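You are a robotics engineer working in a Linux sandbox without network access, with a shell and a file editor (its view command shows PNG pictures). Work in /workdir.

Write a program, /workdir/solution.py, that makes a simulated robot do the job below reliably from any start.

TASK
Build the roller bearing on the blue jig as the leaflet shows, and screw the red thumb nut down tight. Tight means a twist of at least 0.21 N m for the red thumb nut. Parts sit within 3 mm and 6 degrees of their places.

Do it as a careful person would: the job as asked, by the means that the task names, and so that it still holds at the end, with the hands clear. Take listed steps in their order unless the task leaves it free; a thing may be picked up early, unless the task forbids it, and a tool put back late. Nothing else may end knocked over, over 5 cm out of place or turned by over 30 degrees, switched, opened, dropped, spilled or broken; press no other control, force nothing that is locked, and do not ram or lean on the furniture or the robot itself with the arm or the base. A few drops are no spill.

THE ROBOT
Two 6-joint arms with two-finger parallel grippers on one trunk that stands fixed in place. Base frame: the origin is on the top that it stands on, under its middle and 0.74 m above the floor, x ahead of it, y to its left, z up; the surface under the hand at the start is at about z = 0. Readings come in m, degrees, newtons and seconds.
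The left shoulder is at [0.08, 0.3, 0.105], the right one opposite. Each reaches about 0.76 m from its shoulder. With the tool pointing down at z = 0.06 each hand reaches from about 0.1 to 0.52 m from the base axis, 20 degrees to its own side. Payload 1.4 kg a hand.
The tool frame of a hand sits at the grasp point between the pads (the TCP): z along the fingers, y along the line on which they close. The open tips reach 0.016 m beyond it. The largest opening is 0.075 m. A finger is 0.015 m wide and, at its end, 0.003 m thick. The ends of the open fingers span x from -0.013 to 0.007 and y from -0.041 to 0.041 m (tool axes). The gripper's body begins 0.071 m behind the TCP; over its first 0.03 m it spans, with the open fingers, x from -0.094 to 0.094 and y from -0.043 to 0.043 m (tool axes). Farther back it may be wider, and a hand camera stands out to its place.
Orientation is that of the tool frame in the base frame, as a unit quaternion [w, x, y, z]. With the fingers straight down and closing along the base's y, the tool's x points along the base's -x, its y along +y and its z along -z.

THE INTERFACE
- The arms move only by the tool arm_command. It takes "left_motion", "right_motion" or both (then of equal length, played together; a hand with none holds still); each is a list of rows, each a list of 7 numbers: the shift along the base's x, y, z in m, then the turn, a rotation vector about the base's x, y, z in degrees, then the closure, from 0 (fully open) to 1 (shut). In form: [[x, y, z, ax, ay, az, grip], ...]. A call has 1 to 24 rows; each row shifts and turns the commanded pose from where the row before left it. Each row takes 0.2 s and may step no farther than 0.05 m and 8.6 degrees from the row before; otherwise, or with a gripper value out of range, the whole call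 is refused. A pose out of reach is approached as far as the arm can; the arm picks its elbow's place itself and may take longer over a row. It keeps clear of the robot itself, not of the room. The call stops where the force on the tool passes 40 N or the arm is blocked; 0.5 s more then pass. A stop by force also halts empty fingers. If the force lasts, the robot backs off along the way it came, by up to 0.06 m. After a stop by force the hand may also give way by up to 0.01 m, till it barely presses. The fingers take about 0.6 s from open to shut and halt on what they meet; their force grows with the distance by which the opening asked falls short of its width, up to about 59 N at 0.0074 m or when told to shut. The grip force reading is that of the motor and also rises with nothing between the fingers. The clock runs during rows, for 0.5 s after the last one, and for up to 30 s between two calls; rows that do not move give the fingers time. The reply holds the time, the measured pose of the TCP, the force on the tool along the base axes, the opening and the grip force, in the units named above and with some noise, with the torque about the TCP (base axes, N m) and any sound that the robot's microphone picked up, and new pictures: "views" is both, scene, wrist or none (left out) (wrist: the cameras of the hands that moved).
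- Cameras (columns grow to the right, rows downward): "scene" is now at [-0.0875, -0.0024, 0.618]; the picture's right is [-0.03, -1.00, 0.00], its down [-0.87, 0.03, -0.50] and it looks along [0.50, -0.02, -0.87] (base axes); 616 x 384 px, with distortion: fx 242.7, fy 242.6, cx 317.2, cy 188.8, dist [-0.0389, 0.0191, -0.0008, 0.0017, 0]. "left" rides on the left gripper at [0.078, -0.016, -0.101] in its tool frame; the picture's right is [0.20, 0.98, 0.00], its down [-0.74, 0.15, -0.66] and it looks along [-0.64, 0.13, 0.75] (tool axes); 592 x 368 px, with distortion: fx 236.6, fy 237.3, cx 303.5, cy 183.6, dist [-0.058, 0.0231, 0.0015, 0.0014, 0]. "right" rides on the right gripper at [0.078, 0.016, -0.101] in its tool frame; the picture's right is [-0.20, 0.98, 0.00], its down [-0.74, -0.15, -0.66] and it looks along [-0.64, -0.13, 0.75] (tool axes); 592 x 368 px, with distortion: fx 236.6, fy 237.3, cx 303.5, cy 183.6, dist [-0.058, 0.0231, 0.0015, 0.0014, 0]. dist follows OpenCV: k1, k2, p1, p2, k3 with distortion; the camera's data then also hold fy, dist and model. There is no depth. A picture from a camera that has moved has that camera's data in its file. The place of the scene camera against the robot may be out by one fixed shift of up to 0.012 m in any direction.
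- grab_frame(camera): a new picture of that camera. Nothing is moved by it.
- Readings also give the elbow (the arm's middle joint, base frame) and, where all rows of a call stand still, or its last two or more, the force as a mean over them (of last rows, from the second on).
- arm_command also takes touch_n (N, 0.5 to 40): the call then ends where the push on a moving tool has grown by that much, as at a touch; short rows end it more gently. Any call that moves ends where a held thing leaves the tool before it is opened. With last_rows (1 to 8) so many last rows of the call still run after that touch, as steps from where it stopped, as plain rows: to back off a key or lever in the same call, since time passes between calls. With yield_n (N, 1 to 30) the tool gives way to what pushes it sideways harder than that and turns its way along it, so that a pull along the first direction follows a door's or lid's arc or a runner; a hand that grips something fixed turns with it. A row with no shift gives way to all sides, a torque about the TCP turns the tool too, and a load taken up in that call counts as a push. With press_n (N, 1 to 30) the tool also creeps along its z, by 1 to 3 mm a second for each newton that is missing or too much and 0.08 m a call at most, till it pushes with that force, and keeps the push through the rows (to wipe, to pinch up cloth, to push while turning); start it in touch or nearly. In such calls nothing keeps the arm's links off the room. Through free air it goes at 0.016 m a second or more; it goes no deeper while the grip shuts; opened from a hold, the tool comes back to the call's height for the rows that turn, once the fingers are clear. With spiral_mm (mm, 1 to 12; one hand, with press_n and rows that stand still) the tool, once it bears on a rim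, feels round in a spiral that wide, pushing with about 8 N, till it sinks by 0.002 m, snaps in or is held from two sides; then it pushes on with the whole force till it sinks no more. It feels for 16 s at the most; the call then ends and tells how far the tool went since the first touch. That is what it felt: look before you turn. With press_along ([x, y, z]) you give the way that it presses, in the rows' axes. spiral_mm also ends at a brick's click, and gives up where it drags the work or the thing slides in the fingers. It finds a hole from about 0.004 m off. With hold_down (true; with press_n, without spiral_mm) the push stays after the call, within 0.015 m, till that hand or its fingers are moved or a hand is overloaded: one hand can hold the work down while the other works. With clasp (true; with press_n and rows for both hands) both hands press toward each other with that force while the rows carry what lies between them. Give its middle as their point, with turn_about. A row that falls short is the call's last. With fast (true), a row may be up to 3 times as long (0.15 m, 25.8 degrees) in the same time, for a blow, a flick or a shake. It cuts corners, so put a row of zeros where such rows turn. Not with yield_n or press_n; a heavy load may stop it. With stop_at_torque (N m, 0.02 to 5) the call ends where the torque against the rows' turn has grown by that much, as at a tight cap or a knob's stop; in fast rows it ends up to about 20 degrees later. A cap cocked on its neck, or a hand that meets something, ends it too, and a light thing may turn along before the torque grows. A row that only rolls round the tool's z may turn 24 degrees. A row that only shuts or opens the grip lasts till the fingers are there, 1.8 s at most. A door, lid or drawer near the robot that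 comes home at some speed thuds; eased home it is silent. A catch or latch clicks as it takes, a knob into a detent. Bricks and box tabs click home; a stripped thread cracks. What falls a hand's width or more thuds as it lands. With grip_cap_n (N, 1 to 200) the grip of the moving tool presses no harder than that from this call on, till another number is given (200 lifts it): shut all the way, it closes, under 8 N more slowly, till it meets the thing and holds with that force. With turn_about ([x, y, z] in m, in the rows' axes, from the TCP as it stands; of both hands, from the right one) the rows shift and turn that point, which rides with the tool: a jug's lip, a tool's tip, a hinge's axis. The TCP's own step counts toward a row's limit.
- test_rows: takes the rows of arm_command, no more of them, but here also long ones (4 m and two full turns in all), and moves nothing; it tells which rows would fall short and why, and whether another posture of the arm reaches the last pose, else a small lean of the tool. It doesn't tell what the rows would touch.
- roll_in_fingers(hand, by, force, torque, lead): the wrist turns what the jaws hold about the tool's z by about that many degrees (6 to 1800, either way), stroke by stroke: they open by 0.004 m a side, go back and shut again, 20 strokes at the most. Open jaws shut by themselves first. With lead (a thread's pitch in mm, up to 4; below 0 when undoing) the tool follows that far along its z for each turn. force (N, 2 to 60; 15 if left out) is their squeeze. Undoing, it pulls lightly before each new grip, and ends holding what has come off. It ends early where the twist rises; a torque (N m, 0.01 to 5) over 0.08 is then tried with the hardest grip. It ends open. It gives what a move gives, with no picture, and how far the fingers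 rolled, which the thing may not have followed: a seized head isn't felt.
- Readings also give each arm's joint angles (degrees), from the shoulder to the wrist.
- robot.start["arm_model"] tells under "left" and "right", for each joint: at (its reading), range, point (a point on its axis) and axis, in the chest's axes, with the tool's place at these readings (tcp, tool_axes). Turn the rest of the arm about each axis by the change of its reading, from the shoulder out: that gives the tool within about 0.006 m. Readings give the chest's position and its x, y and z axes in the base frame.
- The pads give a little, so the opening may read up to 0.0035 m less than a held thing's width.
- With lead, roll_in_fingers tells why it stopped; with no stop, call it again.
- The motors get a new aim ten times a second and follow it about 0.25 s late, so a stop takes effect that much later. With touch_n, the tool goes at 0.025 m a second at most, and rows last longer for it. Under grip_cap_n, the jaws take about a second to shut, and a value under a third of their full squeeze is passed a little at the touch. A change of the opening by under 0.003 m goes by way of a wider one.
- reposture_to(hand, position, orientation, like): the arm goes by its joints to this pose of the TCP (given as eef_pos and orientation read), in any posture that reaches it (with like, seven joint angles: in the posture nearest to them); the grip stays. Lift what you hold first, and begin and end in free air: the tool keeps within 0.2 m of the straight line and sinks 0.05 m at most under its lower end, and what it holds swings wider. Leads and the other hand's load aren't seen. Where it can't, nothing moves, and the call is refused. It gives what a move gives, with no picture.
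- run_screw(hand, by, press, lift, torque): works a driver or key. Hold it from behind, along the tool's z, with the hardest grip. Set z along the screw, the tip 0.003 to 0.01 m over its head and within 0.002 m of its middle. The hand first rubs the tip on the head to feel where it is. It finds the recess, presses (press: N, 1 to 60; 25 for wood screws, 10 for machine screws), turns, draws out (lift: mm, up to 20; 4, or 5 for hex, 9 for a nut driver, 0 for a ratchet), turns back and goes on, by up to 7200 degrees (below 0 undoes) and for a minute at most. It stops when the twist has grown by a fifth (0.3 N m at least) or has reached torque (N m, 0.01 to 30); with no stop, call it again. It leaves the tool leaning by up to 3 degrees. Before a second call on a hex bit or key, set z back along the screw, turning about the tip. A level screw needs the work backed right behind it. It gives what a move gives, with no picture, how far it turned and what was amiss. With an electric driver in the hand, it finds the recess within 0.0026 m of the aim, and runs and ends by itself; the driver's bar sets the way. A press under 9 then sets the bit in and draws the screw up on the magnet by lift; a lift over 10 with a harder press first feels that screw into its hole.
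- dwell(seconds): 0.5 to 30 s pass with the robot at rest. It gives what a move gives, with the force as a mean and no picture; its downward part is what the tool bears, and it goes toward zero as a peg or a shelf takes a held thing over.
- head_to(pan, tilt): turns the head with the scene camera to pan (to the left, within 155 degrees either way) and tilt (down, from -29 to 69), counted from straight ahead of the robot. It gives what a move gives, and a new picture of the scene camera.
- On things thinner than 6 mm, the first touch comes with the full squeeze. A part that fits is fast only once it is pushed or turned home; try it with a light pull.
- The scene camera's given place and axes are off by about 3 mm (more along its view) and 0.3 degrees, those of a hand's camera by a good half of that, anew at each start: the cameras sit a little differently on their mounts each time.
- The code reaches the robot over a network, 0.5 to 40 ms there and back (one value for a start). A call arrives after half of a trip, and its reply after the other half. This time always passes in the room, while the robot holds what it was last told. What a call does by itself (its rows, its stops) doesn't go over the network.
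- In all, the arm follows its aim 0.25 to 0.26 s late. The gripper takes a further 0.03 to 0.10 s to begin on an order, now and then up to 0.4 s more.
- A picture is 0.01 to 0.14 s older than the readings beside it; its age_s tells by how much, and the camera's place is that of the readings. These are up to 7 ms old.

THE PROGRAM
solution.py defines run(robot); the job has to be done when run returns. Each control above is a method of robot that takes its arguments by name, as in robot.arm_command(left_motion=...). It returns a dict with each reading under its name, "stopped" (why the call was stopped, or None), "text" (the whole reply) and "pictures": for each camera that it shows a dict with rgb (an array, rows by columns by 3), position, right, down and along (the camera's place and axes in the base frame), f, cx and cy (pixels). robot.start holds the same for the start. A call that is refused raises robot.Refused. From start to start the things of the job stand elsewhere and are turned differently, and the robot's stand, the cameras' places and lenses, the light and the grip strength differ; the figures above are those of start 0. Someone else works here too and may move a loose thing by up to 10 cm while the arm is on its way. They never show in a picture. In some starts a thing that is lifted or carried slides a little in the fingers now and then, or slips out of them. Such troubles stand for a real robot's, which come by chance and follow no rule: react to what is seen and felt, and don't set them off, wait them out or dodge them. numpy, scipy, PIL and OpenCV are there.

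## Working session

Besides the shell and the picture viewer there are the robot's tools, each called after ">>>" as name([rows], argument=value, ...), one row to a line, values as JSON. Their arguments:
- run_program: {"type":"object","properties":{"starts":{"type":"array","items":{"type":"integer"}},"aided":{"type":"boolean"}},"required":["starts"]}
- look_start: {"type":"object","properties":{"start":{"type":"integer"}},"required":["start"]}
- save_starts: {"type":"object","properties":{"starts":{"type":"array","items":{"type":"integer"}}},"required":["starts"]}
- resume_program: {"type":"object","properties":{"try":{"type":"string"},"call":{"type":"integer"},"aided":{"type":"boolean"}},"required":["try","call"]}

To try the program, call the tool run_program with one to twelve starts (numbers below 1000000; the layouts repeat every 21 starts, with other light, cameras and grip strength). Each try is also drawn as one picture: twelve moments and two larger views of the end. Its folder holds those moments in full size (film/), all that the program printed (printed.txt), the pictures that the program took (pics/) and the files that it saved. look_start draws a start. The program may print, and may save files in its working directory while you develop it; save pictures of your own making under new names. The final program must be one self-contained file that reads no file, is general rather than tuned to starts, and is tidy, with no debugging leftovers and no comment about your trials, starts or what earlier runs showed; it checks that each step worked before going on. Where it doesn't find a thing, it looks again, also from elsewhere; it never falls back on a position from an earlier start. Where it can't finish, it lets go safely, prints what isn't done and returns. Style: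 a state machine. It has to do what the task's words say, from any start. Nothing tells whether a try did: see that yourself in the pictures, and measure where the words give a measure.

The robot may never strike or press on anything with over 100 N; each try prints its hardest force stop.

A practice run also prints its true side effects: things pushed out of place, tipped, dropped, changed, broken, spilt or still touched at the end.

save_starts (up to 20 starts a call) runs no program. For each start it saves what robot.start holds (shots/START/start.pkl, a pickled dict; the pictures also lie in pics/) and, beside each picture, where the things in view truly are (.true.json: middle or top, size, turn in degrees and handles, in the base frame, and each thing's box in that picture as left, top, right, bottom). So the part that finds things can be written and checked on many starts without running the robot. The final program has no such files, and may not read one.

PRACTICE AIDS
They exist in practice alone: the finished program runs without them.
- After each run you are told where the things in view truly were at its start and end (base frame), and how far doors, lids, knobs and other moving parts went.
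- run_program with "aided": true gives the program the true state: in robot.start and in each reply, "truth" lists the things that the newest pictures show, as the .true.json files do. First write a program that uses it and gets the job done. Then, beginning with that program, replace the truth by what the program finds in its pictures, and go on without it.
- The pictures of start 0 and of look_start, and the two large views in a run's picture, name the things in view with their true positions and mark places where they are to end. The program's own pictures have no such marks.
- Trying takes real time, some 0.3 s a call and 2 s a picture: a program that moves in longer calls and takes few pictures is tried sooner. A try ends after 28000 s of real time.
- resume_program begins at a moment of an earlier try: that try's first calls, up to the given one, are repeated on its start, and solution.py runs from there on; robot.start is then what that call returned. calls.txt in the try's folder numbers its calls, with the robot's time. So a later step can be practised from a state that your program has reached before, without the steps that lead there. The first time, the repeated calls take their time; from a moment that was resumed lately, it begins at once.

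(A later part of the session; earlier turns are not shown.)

```bash
cd /workdir && cat src/m_plan.py src/l_bench.py
```

```text
# --------------------------------------------------------------------------
# Choosing hands, grips and places
# --------------------------------------------------------------------------

CARRY_LEVEL = CLUTTER_TOP + 0.015
OVER_STUD = STUD[3] + 0.012
YAWS = np.arange(0, 360, 15) * DEG
PITCHES = np.array([0, 5, -5, 10, -10, 15, -15, 22, -22, 30, -30, 40, 50]) * DEG
PITCH_COST, DETOUR_COST, MISHAP_COST = 1 / (8 * DEG), 2.0, 2.5
LET_GO = 6 * MM
STRETCHED = -33 * DEG
STROKE_STEP = 8 * DEG
ALIKE = np.repeat([0.02, 20 * DEG], 3)


def park_posture(name):
    swing = SIDE[name] * 100 * DEG
    return inverse(name, Pose(arm_base(name) * [1, 1, 0] + heading(swing) * 0.28 + UP * 0.15, tool_axes(swing, 10 * DEG)))


@dataclass(eq=False)
class Stand:
    """Where a hand takes or leaves a part: the part's pose, and the posture high above."""

    pose: Pose
    above: np.ndarray
    cost: float


@dataclass(eq=False)
class Move:
    """A part's way: direct to the jig, or else to a better place on the bench."""

    hand: Hand
    part: Part
    grip: Pose
    pick: Stand
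    cost: float
    direct: bool = True


def cheapest(options):
    return min(filter(None, options), key=lambda option: option.cost, default=None)


def best_stand(hand, space, poses, grip, opening, rise, least, dislike=lambda pose: 0.0):
    """Of the poses of a part held by grip, the one that the hand serves best; None if none."""
    options, points = [], hand_points(hand.name, opening)
    for pose in poses:
        q = hand.posture(pose @ grip, exact=False)
        if q is not None:
            cramped, stretched = max(0.0, 1 - joint_room(q) / (6 * DEG)), max(0.0, STRETCHED - q[2]) / (8 * DEG)
            options.append((0.1 * q[5] ** 2 + 0.3 * cramped + stretched + dislike(pose), pose, q))
    best = None
    for cost, pose, q in sorted(options, key=lambda option: option[0]):
        if best and cost > best.cost:
            break
        tool = pose @ grip
        gap = space.gap(tool.to_world(points) + UP * np.array([0, 0.012, 0.03])[:, None, None]).min()
        cost += 2 * max(0.0, 1 - gap / (2.5 * least))
        if gap > least and (best is None or cost < best.cost):
            above = hand.raised(tool, rise, exact=False)
            room = 0.0 if above is None else space.room(hand.eye, [q, (q + above) / 2, above], points, among_parts=True)
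            if room > 3 * MM:
                best = cheapest([best, Stand(pose, above, cost + np.interp(room / MM, (3, 11, 25), (10, 2, 0)))])
    return best


def yaws_of(kind, yaw):
    return yaw + np.arange(0, 2 * np.pi - 0.01, kind.turn) if kind.turn else YAWS


def grips_of(kind, edgewise=False):
    """(cost, grip) of the ways to hold a part; if edgewise, also by the edges of the pads.

    A fallen roller is taken aslant, to be stood up; if it is hemmed in, it is
    first taken from above, by its side or by its ends, to a free place.
    """
    if kind is FALLEN:
        return ([(cost, grip_pose(kind.pinch, pitch * DEG)) for cost, pitch in ((0, -35), (0, 40), (2, -29), (2, 33))]
                + [(12 + abs(pitch) * PITCH_COST + ahead, Pose(R=rot_z(turn)) @ grip_pose(kind.pinch + [ahead * MM, 0, 0], pitch))
                   for pitch in PITCHES[:9] for turn in (0, np.pi / 2) for ahead in (0, 4)])
    return [(abs(pitch) * PITCH_COST + abs(ahead), grip_pose(kind.pinch * [1, side, 1] + [ahead * MM, 0, 0], pitch))
            for ahead in ((0, 4, -4) if edgewise else (0,)) for pitch in PITCHES for side in ((1, -1) if kind.pinch[1] else (1,))]


def resting_poses(kind, grip, place):
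    """The poses in which a part may be left at a place; a fallen roller held aslant then all but stands."""
    leans = [Pose()]
    if kind is FALLEN and abs(grip.R[0, 2]) > np.sin(25.5 * DEG):
        turns = np.sign(grip.R[0, 2]) * np.array([80, 73]) * DEG
        leans = [Pose(UP * (ROLLER.height / 2 * abs(np.sin(a)) + ROLLER.radius * np.cos(a)), rot_y(a)) @ Pose(-UP * ROLLER.radius)
                 for a in turns]
    return [Pose(place, rot_z(yaw)) @ lean for lean in leans for yaw in YAWS]


def viewing_posture(hand, place, yaw, lean, tilt, distance):
    """The posture in which a hand's camera looks at a place; the angles, in degrees, count from the way out to it."""
    out = unit((place - arm_base(hand.name)) * [1, 1, 0])
    R = rot_vec((np.cross(out, UP) * lean + out * tilt) * DEG) @ tool_axes(np.arctan2(out[1], out[0]) + yaw * DEG)
    q = hand.posture(Pose(place - R @ hand.eye.mount.to_world(UP * distance), R), exact=False)
    return q if joint_room(q) > 3 * DEG else None


class Planner:
    """Works out how the parts get from the bench to the jig."""

    def __init__(self, bench, hands):
        self.bench, self.hands, self.mishaps = bench, hands, []

    @property
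    def builder(self):
        return min(self.hands, key=lambda hand: flat_distance(arm_base(hand.name), self.bench.jig.p))

    def other(self, hand):
        return next(other for other in self.hands if other is not hand)

    def space(self, hand, fine=False, without=None):
        """The obstacles for a hand; it works among the parts only while the other is parked."""
        space, other = self.bench.space(fine, without), self.other(hand)
        space.add_arm(other.eye, park_posture(other.name) if fine else other.arm.q)
        return space

    def taking(self, hand, part, pose, grip, near=None):
        """The stand for taking a part that is at pose, turned about like near if that is given; unlike those that failed."""
        def failures(pose):
            return MISHAP_COST * sum(move.hand is hand and (np.abs((move.pick.pose @ move.grip).twist_to(pose @ grip)) < ALIKE).all()
                                     for move in self.mishaps)

        yaws = yaws_of(part.kind, pose.yaw)
        yaws = yaws if near is None else [min(yaws, key=lambda yaw: abs(wrap(yaw - near.yaw)))]
        return best_stand(hand, self.space(hand, True, part), [Pose(pose.p, rot_z(yaw)) for yaw in yaws], grip,
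                          part.kind.widths[0], CARRY_LEVEL, 1.5 * MM if near or pose.p[2] else 3 * MM, failures)

    def stroke(self, hand, grip):
        """The longest run of yaws, clockwise, through which a hand can turn the nut with a grip."""
        space, points, jig = self.space(hand, True), hand_points(hand.name, NUT.widths[0]), self.bench.jig.p
        out, runs = jig - arm_base(hand.name), [[]]
        for yaw in np.arctan2(out[1], out[0]) + np.arange(16, -17, -1) * STROKE_STEP:
            postures = [hand.posture(Pose(jig + UP * level, rot_z(yaw)) @ grip, exact=False) for level in (NUT.seat, NUT.release)]
            if all(q is not None and q[2] > 1.5 * STRETCHED for q in postures) and space.room(hand.eye, postures[:1], points) > 8 * MM:
                runs[-1].append(yaw)
            else:
                runs.append([])
        return max(runs, key=len)

    def entering(self, hand, kind, grip):
        """The stand for building a part in; its pose is the one at which the part enters."""
        jig, place = self.bench.jig, self.bench.entry(kind)
        out = unit((place - jig.p) * [1, 1, 0]) * (kind is ROLLER)
        yaws, cost = yaws_of(kind, jig.yaw), 0.0
        if kind is NUT:
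            stroke = self.stroke(hand, grip)
            yaws, cost = stroke[:len(stroke) // 2], 30 / (len(stroke) + 1)
        return best_stand(hand, self.space(hand, True), [Pose(place, rot_z(yaw)) for yaw in yaws], grip,
                          kind.widths[2] + LET_GO, OVER_STUD - kind.entry, 1.5 * MM,
                          lambda pose: cost + 0.4 * (out @ out - pose.R[:, 0] @ out))

    def touching(self, hand, point):
        """The stand, with its grip, at which the shut fingertips touch a point on the jig."""
        space, poses = self.space(hand, True), [Pose(point, rot_z(yaw)) for yaw in YAWS]
        for pitch in PITCHES:
            grip = grip_pose(np.zeros(3), pitch)
            stand = best_stand(hand, space, poses, grip, 0.0, max(OVER_STUD - point[2], 0.015), 1.5 * MM)
            if stand:
                return stand, grip
        raise Setback(f"the {hand.name} fingertips cannot get at the work")

    def entries(self, kind):
        """(cost, hand, grip) of the ways to build a part in, cheapest first."""
        found = []
        for hand in self.hands:
            for cost, grip in grips_of(kind):
                stand = self.entering(hand, kind, grip)
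                found += [(cost + stand.cost, hand, grip)] if stand else []
        return sorted(found, key=lambda entry: entry[0])

    def direct(self, entries, parts, limit, pose=None):
        """The cheapest move, under limit, of one of the parts straight to the jig."""
        best = None
        for cost, hand, grip in entries:
            for part in parts:
                pick = cost < limit and self.taking(hand, part, pose or part.pose, grip)
                if pick and cost + pick.cost < limit:
                    best = Move(hand, part, grip, pick, cost + pick.cost)
                    limit = best.cost - 0.1
        return best

    def free_room(self, part, places):
        """How much room is left around a part that stands at each of the places."""
        space = self.bench.space(True, part, floor=-1.0)
        space.things += [column(arm_base(name), 0.12, 0.1) for name in SIDE] + [leaflet_wedge(self.bench.leaflet, 0.07)]
        return space.gap(places * [1, 1, 0] + UP * 4 * MM) - part.kind.radius

    def leaving(self, hand, part, grip):
        """The stand at which a hand leaves a part on the bench, where the builder gets it with ease."""
        places = block(np.arange(0.12, 0.56, 0.015), np.arange(-0.6, 0.6, 0.015), [0.0])
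        room = self.free_room(part, places)
        reach, own, way = (np.hypot(*(places - p)[:, :2].T) for p in (arm_base(self.builder.name), arm_base(hand.name), part.pose.p))
        costs = np.maximum(0, 1 - room / 0.04) * 2 + ((reach - 0.3) / 0.17) ** 4 + way
        order = [k for k in np.argsort(costs) if room[k] > 0.02 and 0.18 < reach[k] < 0.48 and own[k] < 0.7]
        space, failed = self.space(hand, True, part), []
        for k in order:
            if all(flat_distance(places[k], place) > 0.025 for place in failed):
                stand = best_stand(hand, space, resting_poses(part.kind, grip, places[k]), grip,
                                   part.kind.widths[2] + LET_GO, CARRY_LEVEL, 3 * MM)
                if stand:
                    return Stand(stand.pose, stand.above, stand.cost + costs[k] - way[k])
                failed.append(places[k])
        return None

    def relay(self, part, hands):
        """The cheapest move of a part to a place from which it goes to the jig with ease."""
        best = None
        for hand in hands:
            for cost, grip in grips_of(part.kind, edgewise=True):
                pick = (best is None or cost / 4 < best.cost) and self.taking(hand, part, part.pose, grip)
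                stand = pick and self.leaving(hand, part, grip)
                if stand:
                    best = cheapest([best, Move(hand, part, grip, pick, cost / 4 + pick.cost + stand.cost, False)])
        return best

    def next_move(self, busy, loose):
        """The next move of one of the loose parts; the hand that is busy brings over what it can before it makes way."""
        kind = self.bench.next_kind
        parts = [part for part in loose if part.kind is kind]
        entries = self.entries(kind)
        if not entries:
            return None
        limit = entries[0][0] + DETOUR_COST
        mine = self.direct([entry for entry in entries if entry[1] is busy], parts, limit)
        if mine:
            return mine
        stranded = [part for part in parts if not part.brought and not self.direct(entries, [part], limit)]
        if busy is not self.builder:
            for part in stranded:
                move = self.relay(part, [busy])
                if move and move.cost < (4 if len(stranded) == len(parts) else 2):
                    return move
        stranded += [part for part in loose if part.kind is FALLEN and kind is ROLLER]
        return (self.direct(entries, parts, limit) or next(filter(None, (self.relay(part, self.hands) for part in stranded)), None)
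                or self.direct(entries, parts, np.inf))

    def sighting_postures(self, hand, count):
        """Postures from which the hand's camera sees the marks, chosen to tell most about the arm."""
        space, points, options = self.space(hand), hand_points(hand.name, FULL_OPENING), []
        for mark in self.bench.marks:
            for *angles, distance in product((-90, -45, 0, 45, 90), (0, 25), (-12, 12), (0.2, 0.29)):
                q = viewing_posture(hand, mark.pose.p, *angles, distance)
                if q is not None and space.room(hand.eye, [q], points) > 0.025:
                    slope = hand.eye.slopes((q, np.zeros(6), NO_LOAD), mark.pose.p)[0] * Eye.DOUBT
                    options.append((q, slope / np.repeat([2 * MM * distance / 0.2, 0.5 * DEG], 3)[:, None]))
        known, chosen = np.eye(len(Eye.DOUBT)), []
        while options and len(chosen) < count:
            q, slope = options.pop(np.argmax([np.linalg.slogdet(known + s.T @ s)[1] for _, s in options]))
            known += slope.T @ slope
            chosen.append(q)
        return sorted(chosen, key=lambda q: q[5])

    def outlooks(self, start):
        """(hand, posture, place) from which the hands' cameras look at the jig from all sides and over all of the bench.

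        Those near start come first.
        """
        jig, space, options = self.bench.jig.p, self.bench.space(), []
        targets = [(jig, yaw) for yaw in (-90, 0, 90)] + [(start * [1, 1, 0], 0)]
        targets += [(place, (-40, 40)[k % 2]) for k, place in enumerate(block(np.arange(0.1, 0.8, 0.16), np.arange(-0.64, 0.7, 0.16), [0.0]))]
        for place, yaw in targets:
            hands = sorted(self.hands, key=lambda hand: flat_distance(arm_base(hand.name), place) - 0.1 * (hand is self.builder))
            ways = ((hand, viewing_posture(hand, place, yaw, lean, 0, distance))
                    for hand in hands for lean, distance in ((0, 0.26), (-15, 0.24), (15, 0.36)))
            options += islice(((hand, q, place) for hand, q in ways
                               if q is not None and space.room(hand.eye, [q], hand_points(hand.name, FULL_OPENING)) > 0.025), 1)
        order = [(self.builder, None, start)]
        while options:
            hand, _, last = order[-1]
            costs = [flat_distance(place, start) + flat_distance(place, last) + 0.3 * (other is not hand) for other, _, place in options]
            order.append(options.pop(np.argmin(costs)))
        return order[1:]


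# --------------------------------------------------------------------------
# What is known of the bench
# --------------------------------------------------------------------------

ROUGH_SIGHT = np.array([0.02] * 3 + [0.06] * 3)
FINE_SIGHT = np.array([3 * MM] * 3 + [1 * DEG] * 3)
NEARBY = 0.12
BEARING = (0.0, 46 * MM, PLATE_TOP, 46 * MM)
POCKET_ORDER = (0, 6, 3, 9, 1, 7, 4, 10, 2, 8, 5, 11)
STEPS = (INNER, CAGE) + (ROLLER,) * POCKETS + (OUTER, ANGLE, DISC, NUT)


class Bench:
    """The jig, the tray, the leaflet, the loose parts and those that are built in.

    The poses of the built parts are given in the jig's frame.
    """

    def __init__(self, jig, tray, leaflet, eyes):
        self.marks = [Mark(jig, jig_shape)] + ([Mark(tray, tray_shape)] if tray else [])
        self.leaflet, self.head = leaflet, HeadEye()
        self.calibration = Calibration(eyes + [self.head] + self.marks)
        self.loose, self.built, self.last_loss = [], [], jig.p

    @property
    def jig(self):
        return self.marks[0].pose

    @property
    def next_kind(self):
        return STEPS[len(self.built)] if len(self.built) < len(STEPS) else None

    def seat(self, kind):
        """Where the next part of a kind belongs, in the jig's frame."""
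        place = self.built[:2][-1].pose.p if kind in (CAGE, OUTER) else np.zeros(3)
        if kind is ROLLER:
            place = self.built[1].pose.to_world(heading(POCKET_ORDER[len(self.built) - 2] * POCKET_STEP) * (PITCH_RADIUS + 0.2 * MM))
        return np.array([place[0], place[1], kind.seat])

    def entry(self, kind):
        """Where the next part of a kind enters its place, in the base frame."""
        return self.jig.to_world(self.seat(kind) * [1, 1, 0] + UP * kind.entry)

    def pocket_rim(self, offsets):
        """How high above its entry a roller lands at these offsets from it: on the inner ring or on the prongs."""
        outward = offsets @ unit((self.entry(ROLLER) - self.jig.p) * [1, 1, 0])
        return PLATE_TOP - ROLLER.entry + np.where(outward < -1.1 * MM, INNER.height, CAGE_TOP)

    def standing(self):
        """Every part with its pose in the base frame."""
        return [(part, part.pose) for part in self.loose] + [(part, self.jig @ part.pose) for part in self.built]

    def covers(self, without=None):
        return [(pose, part.kind.tube) for part, pose in self.standing() if part is not without]

    def ground(self, place):
        """The level on which a loose part would stand at a place; None where none can."""
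        ahead, aside, _ = self.leaflet.to_local(place)
        on_robot = any((np.abs(place - arm_base(hand))[:2] < [0.045, 0.107]).all() for hand in SIDE)
        if (on_robot or np.linalg.norm(place) < TRUNK_FOOT or flat_distance(place, self.jig.p) < CAGE.radius + 4 * MM
                or (ahead > 0 and abs(aside) < LEAFLET_HALF * (1 + 4 * ahead))):
            return None
        inside = max((half - np.abs(mark.pose.to_local(place)[:2])).min() for mark, half in zip(self.marks, (PLATE_HALF, TRAY_HALF)))
        return PLATE_TOP if inside > 0 else 0.0 if inside < -4 * MM else None

    def space(self, fine=False, without=None, floor=-0.01):
        """The obstacles: all the parts (without the one to be taken) if fine, else a level above them."""
        jig = self.jig.p
        things = [leaflet_wedge(self.leaflet, 0.01)]
        if not fine:
            return Space(CLUTTER_TOP, things + [column(jig, OUTER.radius, OUTER.seat + OUTER.height),
                                                column(jig, INNER.radius, DISC.seat + DISC.height), column(jig, NUT.radius, STUD[3])])
        things += [slab(mark.pose, half, PLATE_TOP) for mark, half in zip(self.marks, (PLATE_HALF, TRAY_HALF))]
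        things += [column(jig, tube[1], tube[3]) for tube in (POST, STUD)]
        if without and self.built:
            things.append(column(jig, PITCH_RADIUS + ROLLER.radius, INNER.seat + INNER.height))
        return Space(floor, things + [part.obstacle() for part in self.loose if part is not without])

    def calibrate(self, eye, shots):
        """Find an arm's errors from (state, view) of the marks, and tell whether that worked.

        The zeros of the wrist may be far out, so they are searched for first.
        """
        def match(zeros):
            eye.first_zeros, total = np.r_[0, 0, 0, zeros, 0], 0.0
            for (state, view), edges in zip(shots, outlines):
                view.pose = eye.camera(state)
                total += match_scores(view, edges, np.zeros((1, 3)), 8)[0]
            return total

        outlines = [joined([mark.shape(mark.pose.to_local(view.pose.p)).moved(mark.pose) for mark in self.marks]) for _, view in shots]
        match(max(product(np.arange(-12, 12.1, 1.5) * DEG, np.arange(-10, 10.1, 2) * DEG), key=match))
        for _ in range(2):
            missed = []
            for state, view in shots:
                view.pose = eye.camera(state)
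                missed += [] if self.sight(eye, state, view, rough=True) else [(state, view)]
                self.calibration.refine()
            shots = missed
        return sum(sighting[0] is eye for sighting in self.calibration.sightings) >= 4

    def sight(self, eye, state, view, covers=(), rough=False):
        """Check a camera against the jig and the tray, set the view's pose right, and tell whether either was seen."""
        covers, seen = self.covers() + list(covers), None
        for mark in self.marks[::-1]:
            near = [cover for cover in covers if flat_distance(cover[0].p, mark.pose.p) < 0.2]
            fit = (fit_outline(view, mark.shape, mark.pose, ROUGH_SIGHT, 0.025, covers=near, reaches=(8, 5, 3, 2, 1.5, 1.5)) if rough
                   else fit_outline(view, mark.shape, mark.pose, FINE_SIGHT, covers=near, reaches=(4, 2, 1.5, 1.5)))
            if fit.support > 0.8 and fit.count > (50 if rough else 30):
                seen = self.calibration.add(eye, state, mark, view, fit)
        view.pose = seen or eye.camera(state)
        return seen is not None

    def in_plain_sight(self, view, part):
        rim = circle_edge(part.kind.radius, part.kind.height, STEEL, 12).points + part.pose.p
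        return view.shows(view.project(rim), 4).all() and not any(
            behind(pose.to_local(rim), pose.to_local(view.pose.p), tube).any() for pose, tube in self.covers(part))

    def refresh(self, view, middle, half=NEARBY):
        """Bring the loose parts around middle up to date with a view; returns the known ones in it."""
        seen = []
        for part in [part for part in self.loose if flat_distance(part.pose.p, middle) < half]:
            again = recognise(view, part)
            if again:
                part.kind, part.pose, part.merit = again.kind, again.pose, max(again.merit, part.merit)
                seen.append(part)
            elif self.in_plain_sight(view, part):
                self.forget(part)
                self.last_loss = part.pose.p
            elif part.kind in ROLLERS:
                part.merit = 0.0

        def ground(place):
            taken = any(flat_distance(place, part.pose.p) < part.kind.core + 6 * MM for part in self.loose if part.merit)
            hidden = behind((place + UP * 0.02 - self.jig.p)[None], view.pose.p - self.jig.p, BEARING)[0]
            return None if taken or hidden else self.ground(place)

        kinds = self.wanted() + [FALLEN] * (ROLLER in self.wanted())
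        self.add(find_parts(view, kinds, middle, (half, half), ground))
        self.add(find_parts(view, [kind for kind in kinds if kind.radius < 0.02], middle, (half, half), ground, PLATE_TOP))
        return seen

    def forget(self, part):
        self.loose = [other for other in self.loose if other is not part]

    def watch_built(self, view, covers):
        """Follow the small shifts on the jig of what the next part has to fit: the inner ring, then the cage."""
        if 0 < len(self.built) <= 2 + POCKETS:
            part = self.built[:2][-1]
            shape = partial(filled_cage_shape, POCKET_ORDER[:len(self.built) - 2]) if part.kind is CAGE else part.kind.shape
            covers = covers + [(self.jig, POST), (self.jig, STUD)] + [(self.jig @ self.built[0].pose, INNER.tube)] * (part.kind is CAGE)
            spread = np.array([1 * MM, 1 * MM, 0.1 * MM, 1e-3, 1e-3, 2 * DEG if part.kind.turn else 1e-4])
            fit = fit_outline(view, shape, self.jig @ part.pose, spread, covers=covers, reaches=(4, 2.5, 1.5, 1.5))
            if fit.support > 0.5 and fit.count > 25:
                part.pose = upright(self.jig.inv() @ fit.pose, part.pose.p[2])

    def seated(self, view, kind):
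        """The pose on the jig of the next part, if a view shows it in its place."""
        pose = self.jig @ Pose(self.seat(kind))
        spread = np.array([1 * MM, 1 * MM, 0.2 * MM, 1e-3, 1e-3, 3 * DEG if kind.turn else 1e-4])
        covers = [(self.jig, tube) for tube in (POST, STUD) if tube[3] > kind.seat + kind.height]
        fit = fit_outline(view, kind.close, pose, spread, covers=covers, reaches=(4, 2.5, 1.5, 1.5), slack=0.7 * MM)
        if fit.support > 0.7 and fit.count >= 12 and flat_distance(fit.pose.p, pose.p) < 1.8 * MM:
            return upright(self.jig.inv() @ fit.pose, kind.seat)
        return None

    def wanted(self):
        return [kind for kind in KINDS if kind in STEPS[len(self.built):]]

    def add(self, parts):
        """Take in newly seen parts; there is but one of each kind, except for the rollers."""
        for part in parts:
            rivals = [other for other in self.loose if other.kind is part.kind and part.kind not in ROLLERS]
            if all(part.merit > min(other.merit, 0.9) for other in rivals):
                self.loose = [other for other in self.loose if other not in rivals] + [part]
        self.loose = distinct(self.loose)
```

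```bash
cd /workdir && cat src/j_parts.py src/k_hand.py src/f_body.py
```

```text
# --------------------------------------------------------------------------
# The loose parts
# --------------------------------------------------------------------------


@dataclass(eq=False)
class Kind:
    """A kind of part.  Lengths are given in mm."""

    name: str
    shape: object   # its outline, see fit_outline
    cue: object     # its colour against the bench
    mass: float
    size: tuple     # radius and height
    face: tuple     # bore, radius and height of the flat ring by which it is spotted
    beside: tuple   # radii between which the bench shows around that ring
    pinch: tuple    # where the fingertips hold it: ahead of its axis, beside it, above its foot
    widths: tuple   # the opening on the way to it, the least and the most when it is held
    levels: tuple   # its foot above the jig's plate: where it enters, is let go, and is seated
    turn: float = 0.0   # after what turn it looks the same; 0 if it is round
    close: object = None   # its outline on the jig, if that differs
    held: object = None    # its outline in the fingers, if that differs again

    def __post_init__(self):
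        for name in ("size", "face", "beside", "pinch", "widths", "levels"):
            setattr(self, name, np.array(getattr(self, name)) * MM)
        self.close = self.close or self.shape
        self.held = self.held or self.close
        self.radius, self.height = self.size
        self.core = self.radius if self.face[0] else 7.5 * MM
        self.tube = (max(self.face[0] - 1 * MM, 0.0), self.radius, 0.0, self.height)
        self.entry, self.release, self.seat = self.levels + PLATE_TOP


INNER = Kind("inner ring", inner_ring_shape, STEEL, 0.29, (32.5, 31), (23, 28.5, 31), (35, 42),
             (0, 0, 11.5), (75, 53, 60), (44.5, 0, 0), held=partial(ring_silhouette, (27.9, 32.3, 31, 22.5, 0.3, 0.3)))
CAGE = Kind("cage", cage_shape, BRASS, 0.15, (41.5, 27), (32, 43, 12), (54, 62),
            (27.4, 0, 9), (75, 57, 67), (5, 0, 0), POCKET_STEP)
ROLLER = Kind("roller", roller_shape, STEEL, 0.035, (7.5, 25), (0, 6, 25), (11, 17),
              (0, 0, 15.5), (32, 10, 16), (28, 17.5, 5), held=held_roller_shape)
OUTER = Kind("outer ring", outer_ring_shape, STEEL, 0.47, (50, 36), (45, 49.5, 36), (53, 59),
             (-4, 47.2, 20), (26, 1.5, 8), (30, 12, 0), held=partial(ring_silhouette, (50, 50, 36, 44.3, 0.9, 1.1)))
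ANGLE = Kind("angle ring", angle_ring_shape, STEEL, 0.14, (32.5, 14), (23, 30, 12), (36, 43),
             (0, 0, 6.8), (75, 50, 66), (44.5, 31, 31), held=partial(ring_silhouette, (27.7, 32.5, 14, 22.5, 0.25, 0.75)))
DISC = Kind("clamp disc", disc_shape, BLACK, 0.17, (27, 10), (6, 23, 8), (32, 38),
            (0, 0, 2.2), (72, 48, 55), (69, 45, 45), close=close_disc_shape)
NUT = Kind("thumb nut", nut_shape, RED, 0.03, (15, 16), (5, 14, 12), (24, 30),
           (0, 0, 3.5), (50, 26, 34), (69, 60, 55), close=close_nut_shape)
FALLEN = Kind("fallen roller", fallen_roller_shape, BRIGHT, 0.035, (14, 15), (0, 7, 13), (17, 23),
              (0, 0, 2), (36, 10, 27), (0, 0, 0), np.pi)
KINDS = (OUTER, CAGE, INNER, ANGLE, DISC, NUT, ROLLER)
ROLLERS = (ROLLER, FALLEN)


class Part:
    """A part as it was last seen; pose is that of the middle of its foot."""

    def __init__(self, kind, pose, merit=1.0):
        self.kind, self.pose, self.merit, self.brought = kind, pose, merit, False

    def obstacle(self):
        if self.kind is FALLEN:
            return capsule(*self.pose.to_world(block((-6 * MM, 6 * MM), [0], [ROLLER.radius])), 9 * MM)
        return column(self.pose.p, self.kind.radius, self.pose.p[2] + self.kind.height)


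def spot(view, kind, middle, half, level):
    """The places on a level, best first, where the colours in a view suggest a kind of part."""
    plan = Plan(view, level + kind.face[2], middle, half)
    shade = plan.rgb @ kind.cue
    inside, beside = plan.ring(*kind.face[:2]), plan.ring(*kind.beside)
    shares = [plan.total(1, kernel) for kernel in (inside, beside)]
    score = (plan.mean(shade, inside, 0.01) - plan.mean(shade, beside, 0.01)) * (np.minimum(*shares) > 0.4)
    if not level:
        score *= ramp(plan.mean(plan.bench(), beside, 0.01), 0.15, 0.45)
    return [place + UP * level for place, _ in plan.peaks(score, 0.04, max(kind.radius / 2, 0.012), 40)]


def fit_part(view, kind, place, search=4 * MM):
    """The best fit of a part that stands near place."""
    pose = Pose(place)
    if kind.turn:
        shifts = grid_shifts(search + 2 * MM, 1.5 * MM)
        pose = max((Pose(place, rot_z(turn)) for turn in np.arange(0, kind.turn, 5 * DEG)),
                   key=lambda p: match_scores(view, kind.shape(p.to_local(view.pose.p)).moved(p), shifts).max())
    depth = 1.5 * MM if kind.radius > 0.02 else 0.1 * MM
    spread = np.array([8 * MM, 8 * MM, depth, 0.005, 0.005, 0.1 if kind.turn else 1e-4])
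    return fit_outline(view, kind.shape, pose, spread, search, reaches=(2.5, 2, 2), slack=1.1 * MM)


def identify(view, kind, place, search=4 * MM, expected=False):
    """The part of a kind that a view shows near place, or None."""
    fit = fit_part(view, kind, place, search)
    if fit.support > (0.6 if expected else 0.85 if kind in ROLLERS else 0.72) and fit.count >= (24 if kind is FALLEN else 14):
        return Part(kind, upright(fit.pose, place[2]), fit.support * min(1, fit.count / 24) * (0.9 if place[2] else 1))
    return None


def recognise(view, part):
    """A known part as a view shows it, or None; a roller may turn out to lie, or to stand."""
    found = [identify(view, part.kind, part.pose.p, 10 * MM, expected=True)]
    if part.kind in ROLLERS and not (found[0] and found[0].merit > 0.95):
        found.append(identify(view, FALLEN if part.kind is ROLLER else ROLLER, part.pose.p, 12 * MM))
    return max(filter(None, found), key=lambda again: again.merit, default=None)


def find_parts(view, kinds, middle, half, ground, level=0.0):
    """The parts of these kinds that a view shows on a level around middle.

    ground(place) gives the level on which a part can stand there, or None.
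    """
    found = []
    for kind in kinds:
        places = [place for place in spot(view, kind, middle, half, level) if ground(place) == level]
        if kind in ROLLERS:
            places = [place for place in places if all(flat_distance(place, big.pose.p) > big.kind.radius + 0.012
                                                       for big in found if big.kind not in ROLLERS)]
        found += filter(None, (identify(view, kind, place) for place in places[:{ROLLER: 20, FALLEN: 8}.get(kind, 3)]))
    return distinct(found)


def distinct(parts):
    """Of parts that would stand in the same place, the one that was seen best."""
    kept = []
    for part in sorted(parts, key=lambda p: (p.kind in ROLLERS, -p.merit)):
        if all(flat_distance(part.pose.p, other.pose.p) > part.kind.core + other.kind.core - 1.5 * MM for other in kept):
            kept.append(part)
    return kept


# --------------------------------------------------------------------------
# A hand with its camera and what it holds
# --------------------------------------------------------------------------

PAD = np.array([0.0, 0.0, 11 * MM])
MOUNT_DOUBT = np.array([1.7 * MM] * 3 + [0.17 * DEG] * 3)
WRIST_RESERVE = 1.2 * DEG
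SWUNG = [1, 3, 4]


def grip_pose(pinch, pitch):
    """The pose of the tool whose fingertips are at pinch."""
    R = tool_axes(0.0, pitch)
    lowest = ((finger_blocks(0.0)[0] - PAD) @ R.T)[:, 2].min()
    return Pose(pinch - UP * lowest - R @ PAD, R)


def part_points(kind):
    return np.vstack([circle_edge(r, z, STEEL, 12).points for r, z in
                      ((kind.radius, 0), (kind.radius / 2, 0), (kind.radius, kind.height))])


class Hand:
    """An arm, its camera and the part in its fingers.

    bias moves the calibrated pose of the tool to where the last picture put it;
    held is the pose of the part in the tool's frame.
    """

    def __init__(self, robot, name):
        self.name, self.arm = name, Arm(robot, name)
        self.told_mount = forward(name, self.arm.q).inv() @ View(robot.start["pictures"][name]).told
        self.eye = Eye(name, self.arm.q, self.told_mount)
        self.bias, self.mounts, self.bench_colour = Pose(), [], BENCH_GREEN
        self.part = self.held = None

    @property
    def tool(self):
        return self.bias @ self.eye.tool(*self.arm.state)

    @property
    def part_pose(self):
        return self.tool @ self.held

    @property
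    def tip_level(self):
        return self.tool.to_world(np.vstack(finger_blocks(self.arm.opening)))[:, 2].min()

    def grips(self, kind):
        """Whether the fingers stand as they do on a part of this kind."""
        return kind.widths[1] < self.arm.opening < kind.widths[2]

    def hold(self, part, held):
        self.part, self.held = part, held
        self.arm.load = (part.kind.mass, held.to_world(UP * part.kind.height / 2)) if part else NO_LOAD

    def points(self, opening=None):
        points = hand_points(self.name, self.arm.opening if opening is None else opening)
        return np.vstack([points, self.held.to_world(part_points(self.part.kind))]) if self.part else points

    def view(self):
        """The picture that came with the last move."""
        view = View(self.arm.reply["pictures"][self.name], self.eye.camera(self.arm.state))
        colour = view.bench_colour()
        self.bench_colour = self.bench_colour if colour is None else colour
        hide_hand(view, self.eye.tool(*self.arm.state), self.arm.opening)
        return view.balance(self.bench_colour)

    def check_mount(self):
        """Measure the camera's seat on the hand by the open fingers in its picture."""
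        view, fingers = self.view(), finger_shape(self.arm.opening)
        view.pose, view.hidden = self.told_mount, view.hidden * 0
        fit = fit_outline(view, lambda eye: fingers, Pose(), MOUNT_DOUBT, pivot=view.pose.p, reaches=(6, 4, 2.5, 1.5, 1.5))
        if fit.support > 0.85:
            self.mounts.append(self.told_mount.twist_to(fit.pose.inv() @ self.told_mount))
            self.eye.first_mount = self.told_mount.nudged(np.median(self.mounts, axis=0))

    def measure_held(self, view, standing=False):
        """Measure the part in the fingers, which may still stand on the bench, and tell whether it was made out.

        A ring may sit higher or lower between the pads than thought; a roller is too small to tell that from a shift.
        """
        tool, kind, fits = self.tool, self.part.kind, []
        small = kind in ROLLERS
        for slide in (None,) if small else (None, 0, -3, 3, 6, 9):
            wide = slide is not None
            shift = [2 if wide else 1.2 if standing else 0.5] * 2 + [0.3 if small else 2 if wide else 1]
            tilt = [0.2, 0.2] if standing else [2 if kind is OUTER else 0.2, 0.3 if small else 3 if wide else 1]
            doubt = np.r_[shift, tilt, 2 if standing and kind.turn else 0.2] * np.repeat([MM, DEG], 3)
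            fit = fit_outline(view, kind.held, self.part_pose.shifted(-UP * (slide or 0) * MM), np.kron(np.eye(2), tool.R) * doubt,
                              5 * MM * wide, pivot=tool.to_world(PAD))
            fits.append((fit.support - 0.08 * wide, fit.pose))
            if fit.support > 0.9:
                break
        support, pose = max(fits, key=lambda fit: fit[0])
        if support > (0.7 if small and not standing else 0.5):
            self.held = tool.inv() @ pose
        return support > (0.47 if small else 0.62)

    def posture(self, tool, exact=True):
        """The posture that puts the tool at a pose; None if the arm cannot take it."""
        if exact:
            q = self.eye.posture(self.bias.inv() @ tool, 0, self.arm.load)
        else:
            q = inverse(self.name, self.eye.foot.inv() @ tool)
            q = None if q is None else q - self.eye.zeros
        return q if joint_room(q) > (0 if exact else WRIST_RESERVE) else None

    def raised(self, tool, height, exact=True):
        """The posture with the tool so much higher, leaning outward if the wrist needs that."""
        pad = Pose(tool.to_world(PAD))
        across = unit(np.cross(pad.p - arm_base(self.name), UP))
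        for lean in np.arange(0, 0.01 + abs(height) * 0.3 / MM, 1.5) * DEG:
            for sign in (1, -1):
                q = self.posture(pad.nudged(np.r_[UP * height, across * lean * sign]) @ pad.inv() @ tool, exact)
                if joint_room(q) > min(WRIST_RESERVE, height * 0.1 * DEG / MM):
                    return q
        return None

    def shaft(self, tool, heights, pace=GENTLE):
        """Legs along the vertical through a pose of the tool, by way of these heights above it."""
        heights = [h for a, b in zip(heights, heights[1:]) for h in np.linspace(a, b, 2 + int(abs(b - a) / 0.019))[1:]]
        legs = [(self.raised(tool, height), pace) for height in heights]
        if any(q is None for q, _ in legs):
            raise Setback(f"the {self.name} arm cannot go straight up or down there")
        return legs

    def lift(self, height):
        """Legs that lift the tool: straight up if the arm can, else by the shoulder alone."""
        try:
            return self.shaft(self.tool, [0.0, max(height, 1 * MM)])
        except Setback:
            links = self.arm.links
            return [(links + np.eye(6)[1] * height / joint_twists(self.name, links, self.tool.p)[2, 1], GENTLE)]

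    def swung(self, point, goal):
        """Turns of shoulder and wrist that bring a point that rides on the tool to goal."""
        links, turn = self.arm.links, np.zeros(6)
        start = self.eye.tool(links, 0, self.arm.load)
        local = self.tool.to_local(point)
        for _ in range(3):
            now = self.eye.tool(links + turn, 0, self.arm.load).to_world(local)
            slope = joint_twists(self.name, links + turn, now)[:3, SWUNG]
            turn[SWUNG] += np.linalg.solve(slope, goal - point - (now - start.to_world(local)))
        return turn

    def trim(self, point, goal, tolerances):
        """Bring a point to goal by shoulder, wrist pitch and wrist yaw, each within its tolerance in m.

        Returns how far the wrist had to move it.
        """
        turn, limits = self.swung(point, goal), np.full(6, np.inf)
        levers = np.linalg.norm(joint_twists(self.name, self.arm.q, point)[:3, SWUNG], axis=0)
        limits[SWUNG] = tolerances / levers
        if joint_room(self.arm.links + turn) < -1 * DEG or np.abs(turn[3:]).max() > 4 * DEG:
            raise Setback(f"the {self.name} hand is too far off its place")
        self.arm.trim(self.arm.links + turn, limits)
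        return np.linalg.norm((turn[SWUNG] * levers)[1:])


# --------------------------------------------------------------------------
# The robot's own body
# --------------------------------------------------------------------------

TRUNK_FOOT, TRUNK_RADIUS = 0.054, 0.026
TRUNK_AXIS = np.array([(0.005, 0.0, 0.08), (-0.13, 0.0, 0.45)])
MOUNT_HALF, MOUNT_TOP = np.array([0.035, 0.101]), 0.058   # the block that each arm stands on
CAMERA_BLOCK = block((0.05, 0.1), (-0.035, 0.035), (-0.135, -0.085))
SPHERE = unit(np.array([(a, b, c) for a in (-1, 0, 1) for b in (-1, 0, 1) for c in (-1, 0, 1) if a or b or c], float))


def arm_capsules(hand, q):
    """The links from the bench to the hand as (end, end, radius)."""
    tool, (shoulder, elbow, wrist, swivel) = arm_chain(hand, q)
    along = (elbow - shoulder) / UPPER_ARM
    bulge = rot_z(q[0]) @ rot_y(q[1] + q[2]) @ (UP * FOREARM[2])
    return [(shoulder - along * 0.012, shoulder + along * 0.044, 0.041), (shoulder, elbow, 0.033), (elbow, elbow + bulge, 0.056),
            (elbow + bulge, wrist, 0.04), (wrist, swivel, 0.046), (swivel, swivel + tool.R[:, 2] * 0.06, 0.04)]


def hide_hand(view, tool, opening, margin=2):
    for corners in finger_blocks(opening) + [HAND_BODY]:
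        view.hide(tool.to_world(corners), margin)


def hide_arm(view, hand, q, opening):
    for a, b, radius in arm_capsules(hand, q):
        view.hide(np.vstack([end + SPHERE * max(radius, 0.043) for end in (a, b)]), 1)
    tool = forward(hand, q)
    hide_hand(view, tool, opening, 4)
    view.hide(tool.to_world(np.vstack([CAMERA_BLOCK, HAND_BODY[HAND_BODY[:, 2] < -0.1]])))


def hide_stand(view):
    """The trunk, and the plates on which the arms stand."""
    view.hide(SPHERE * [0.062, 0.062, 0.02] + UP * 0.02)
    view.hide(np.vstack([SPHERE * 0.03 + end for end in TRUNK_AXIS]))
    for hand in SIDE:
        foot = arm_base(hand) * [1, 1, 0]
        view.hide(block((-0.04, 0.04), (-0.103, 0.103), (0, 0.005)) + foot, 1)
        view.hide(np.vstack([SPHERE * [0.05, 0.05, 0.02] + foot + UP * level for level in (0.02, 0.1)]), 1)
```

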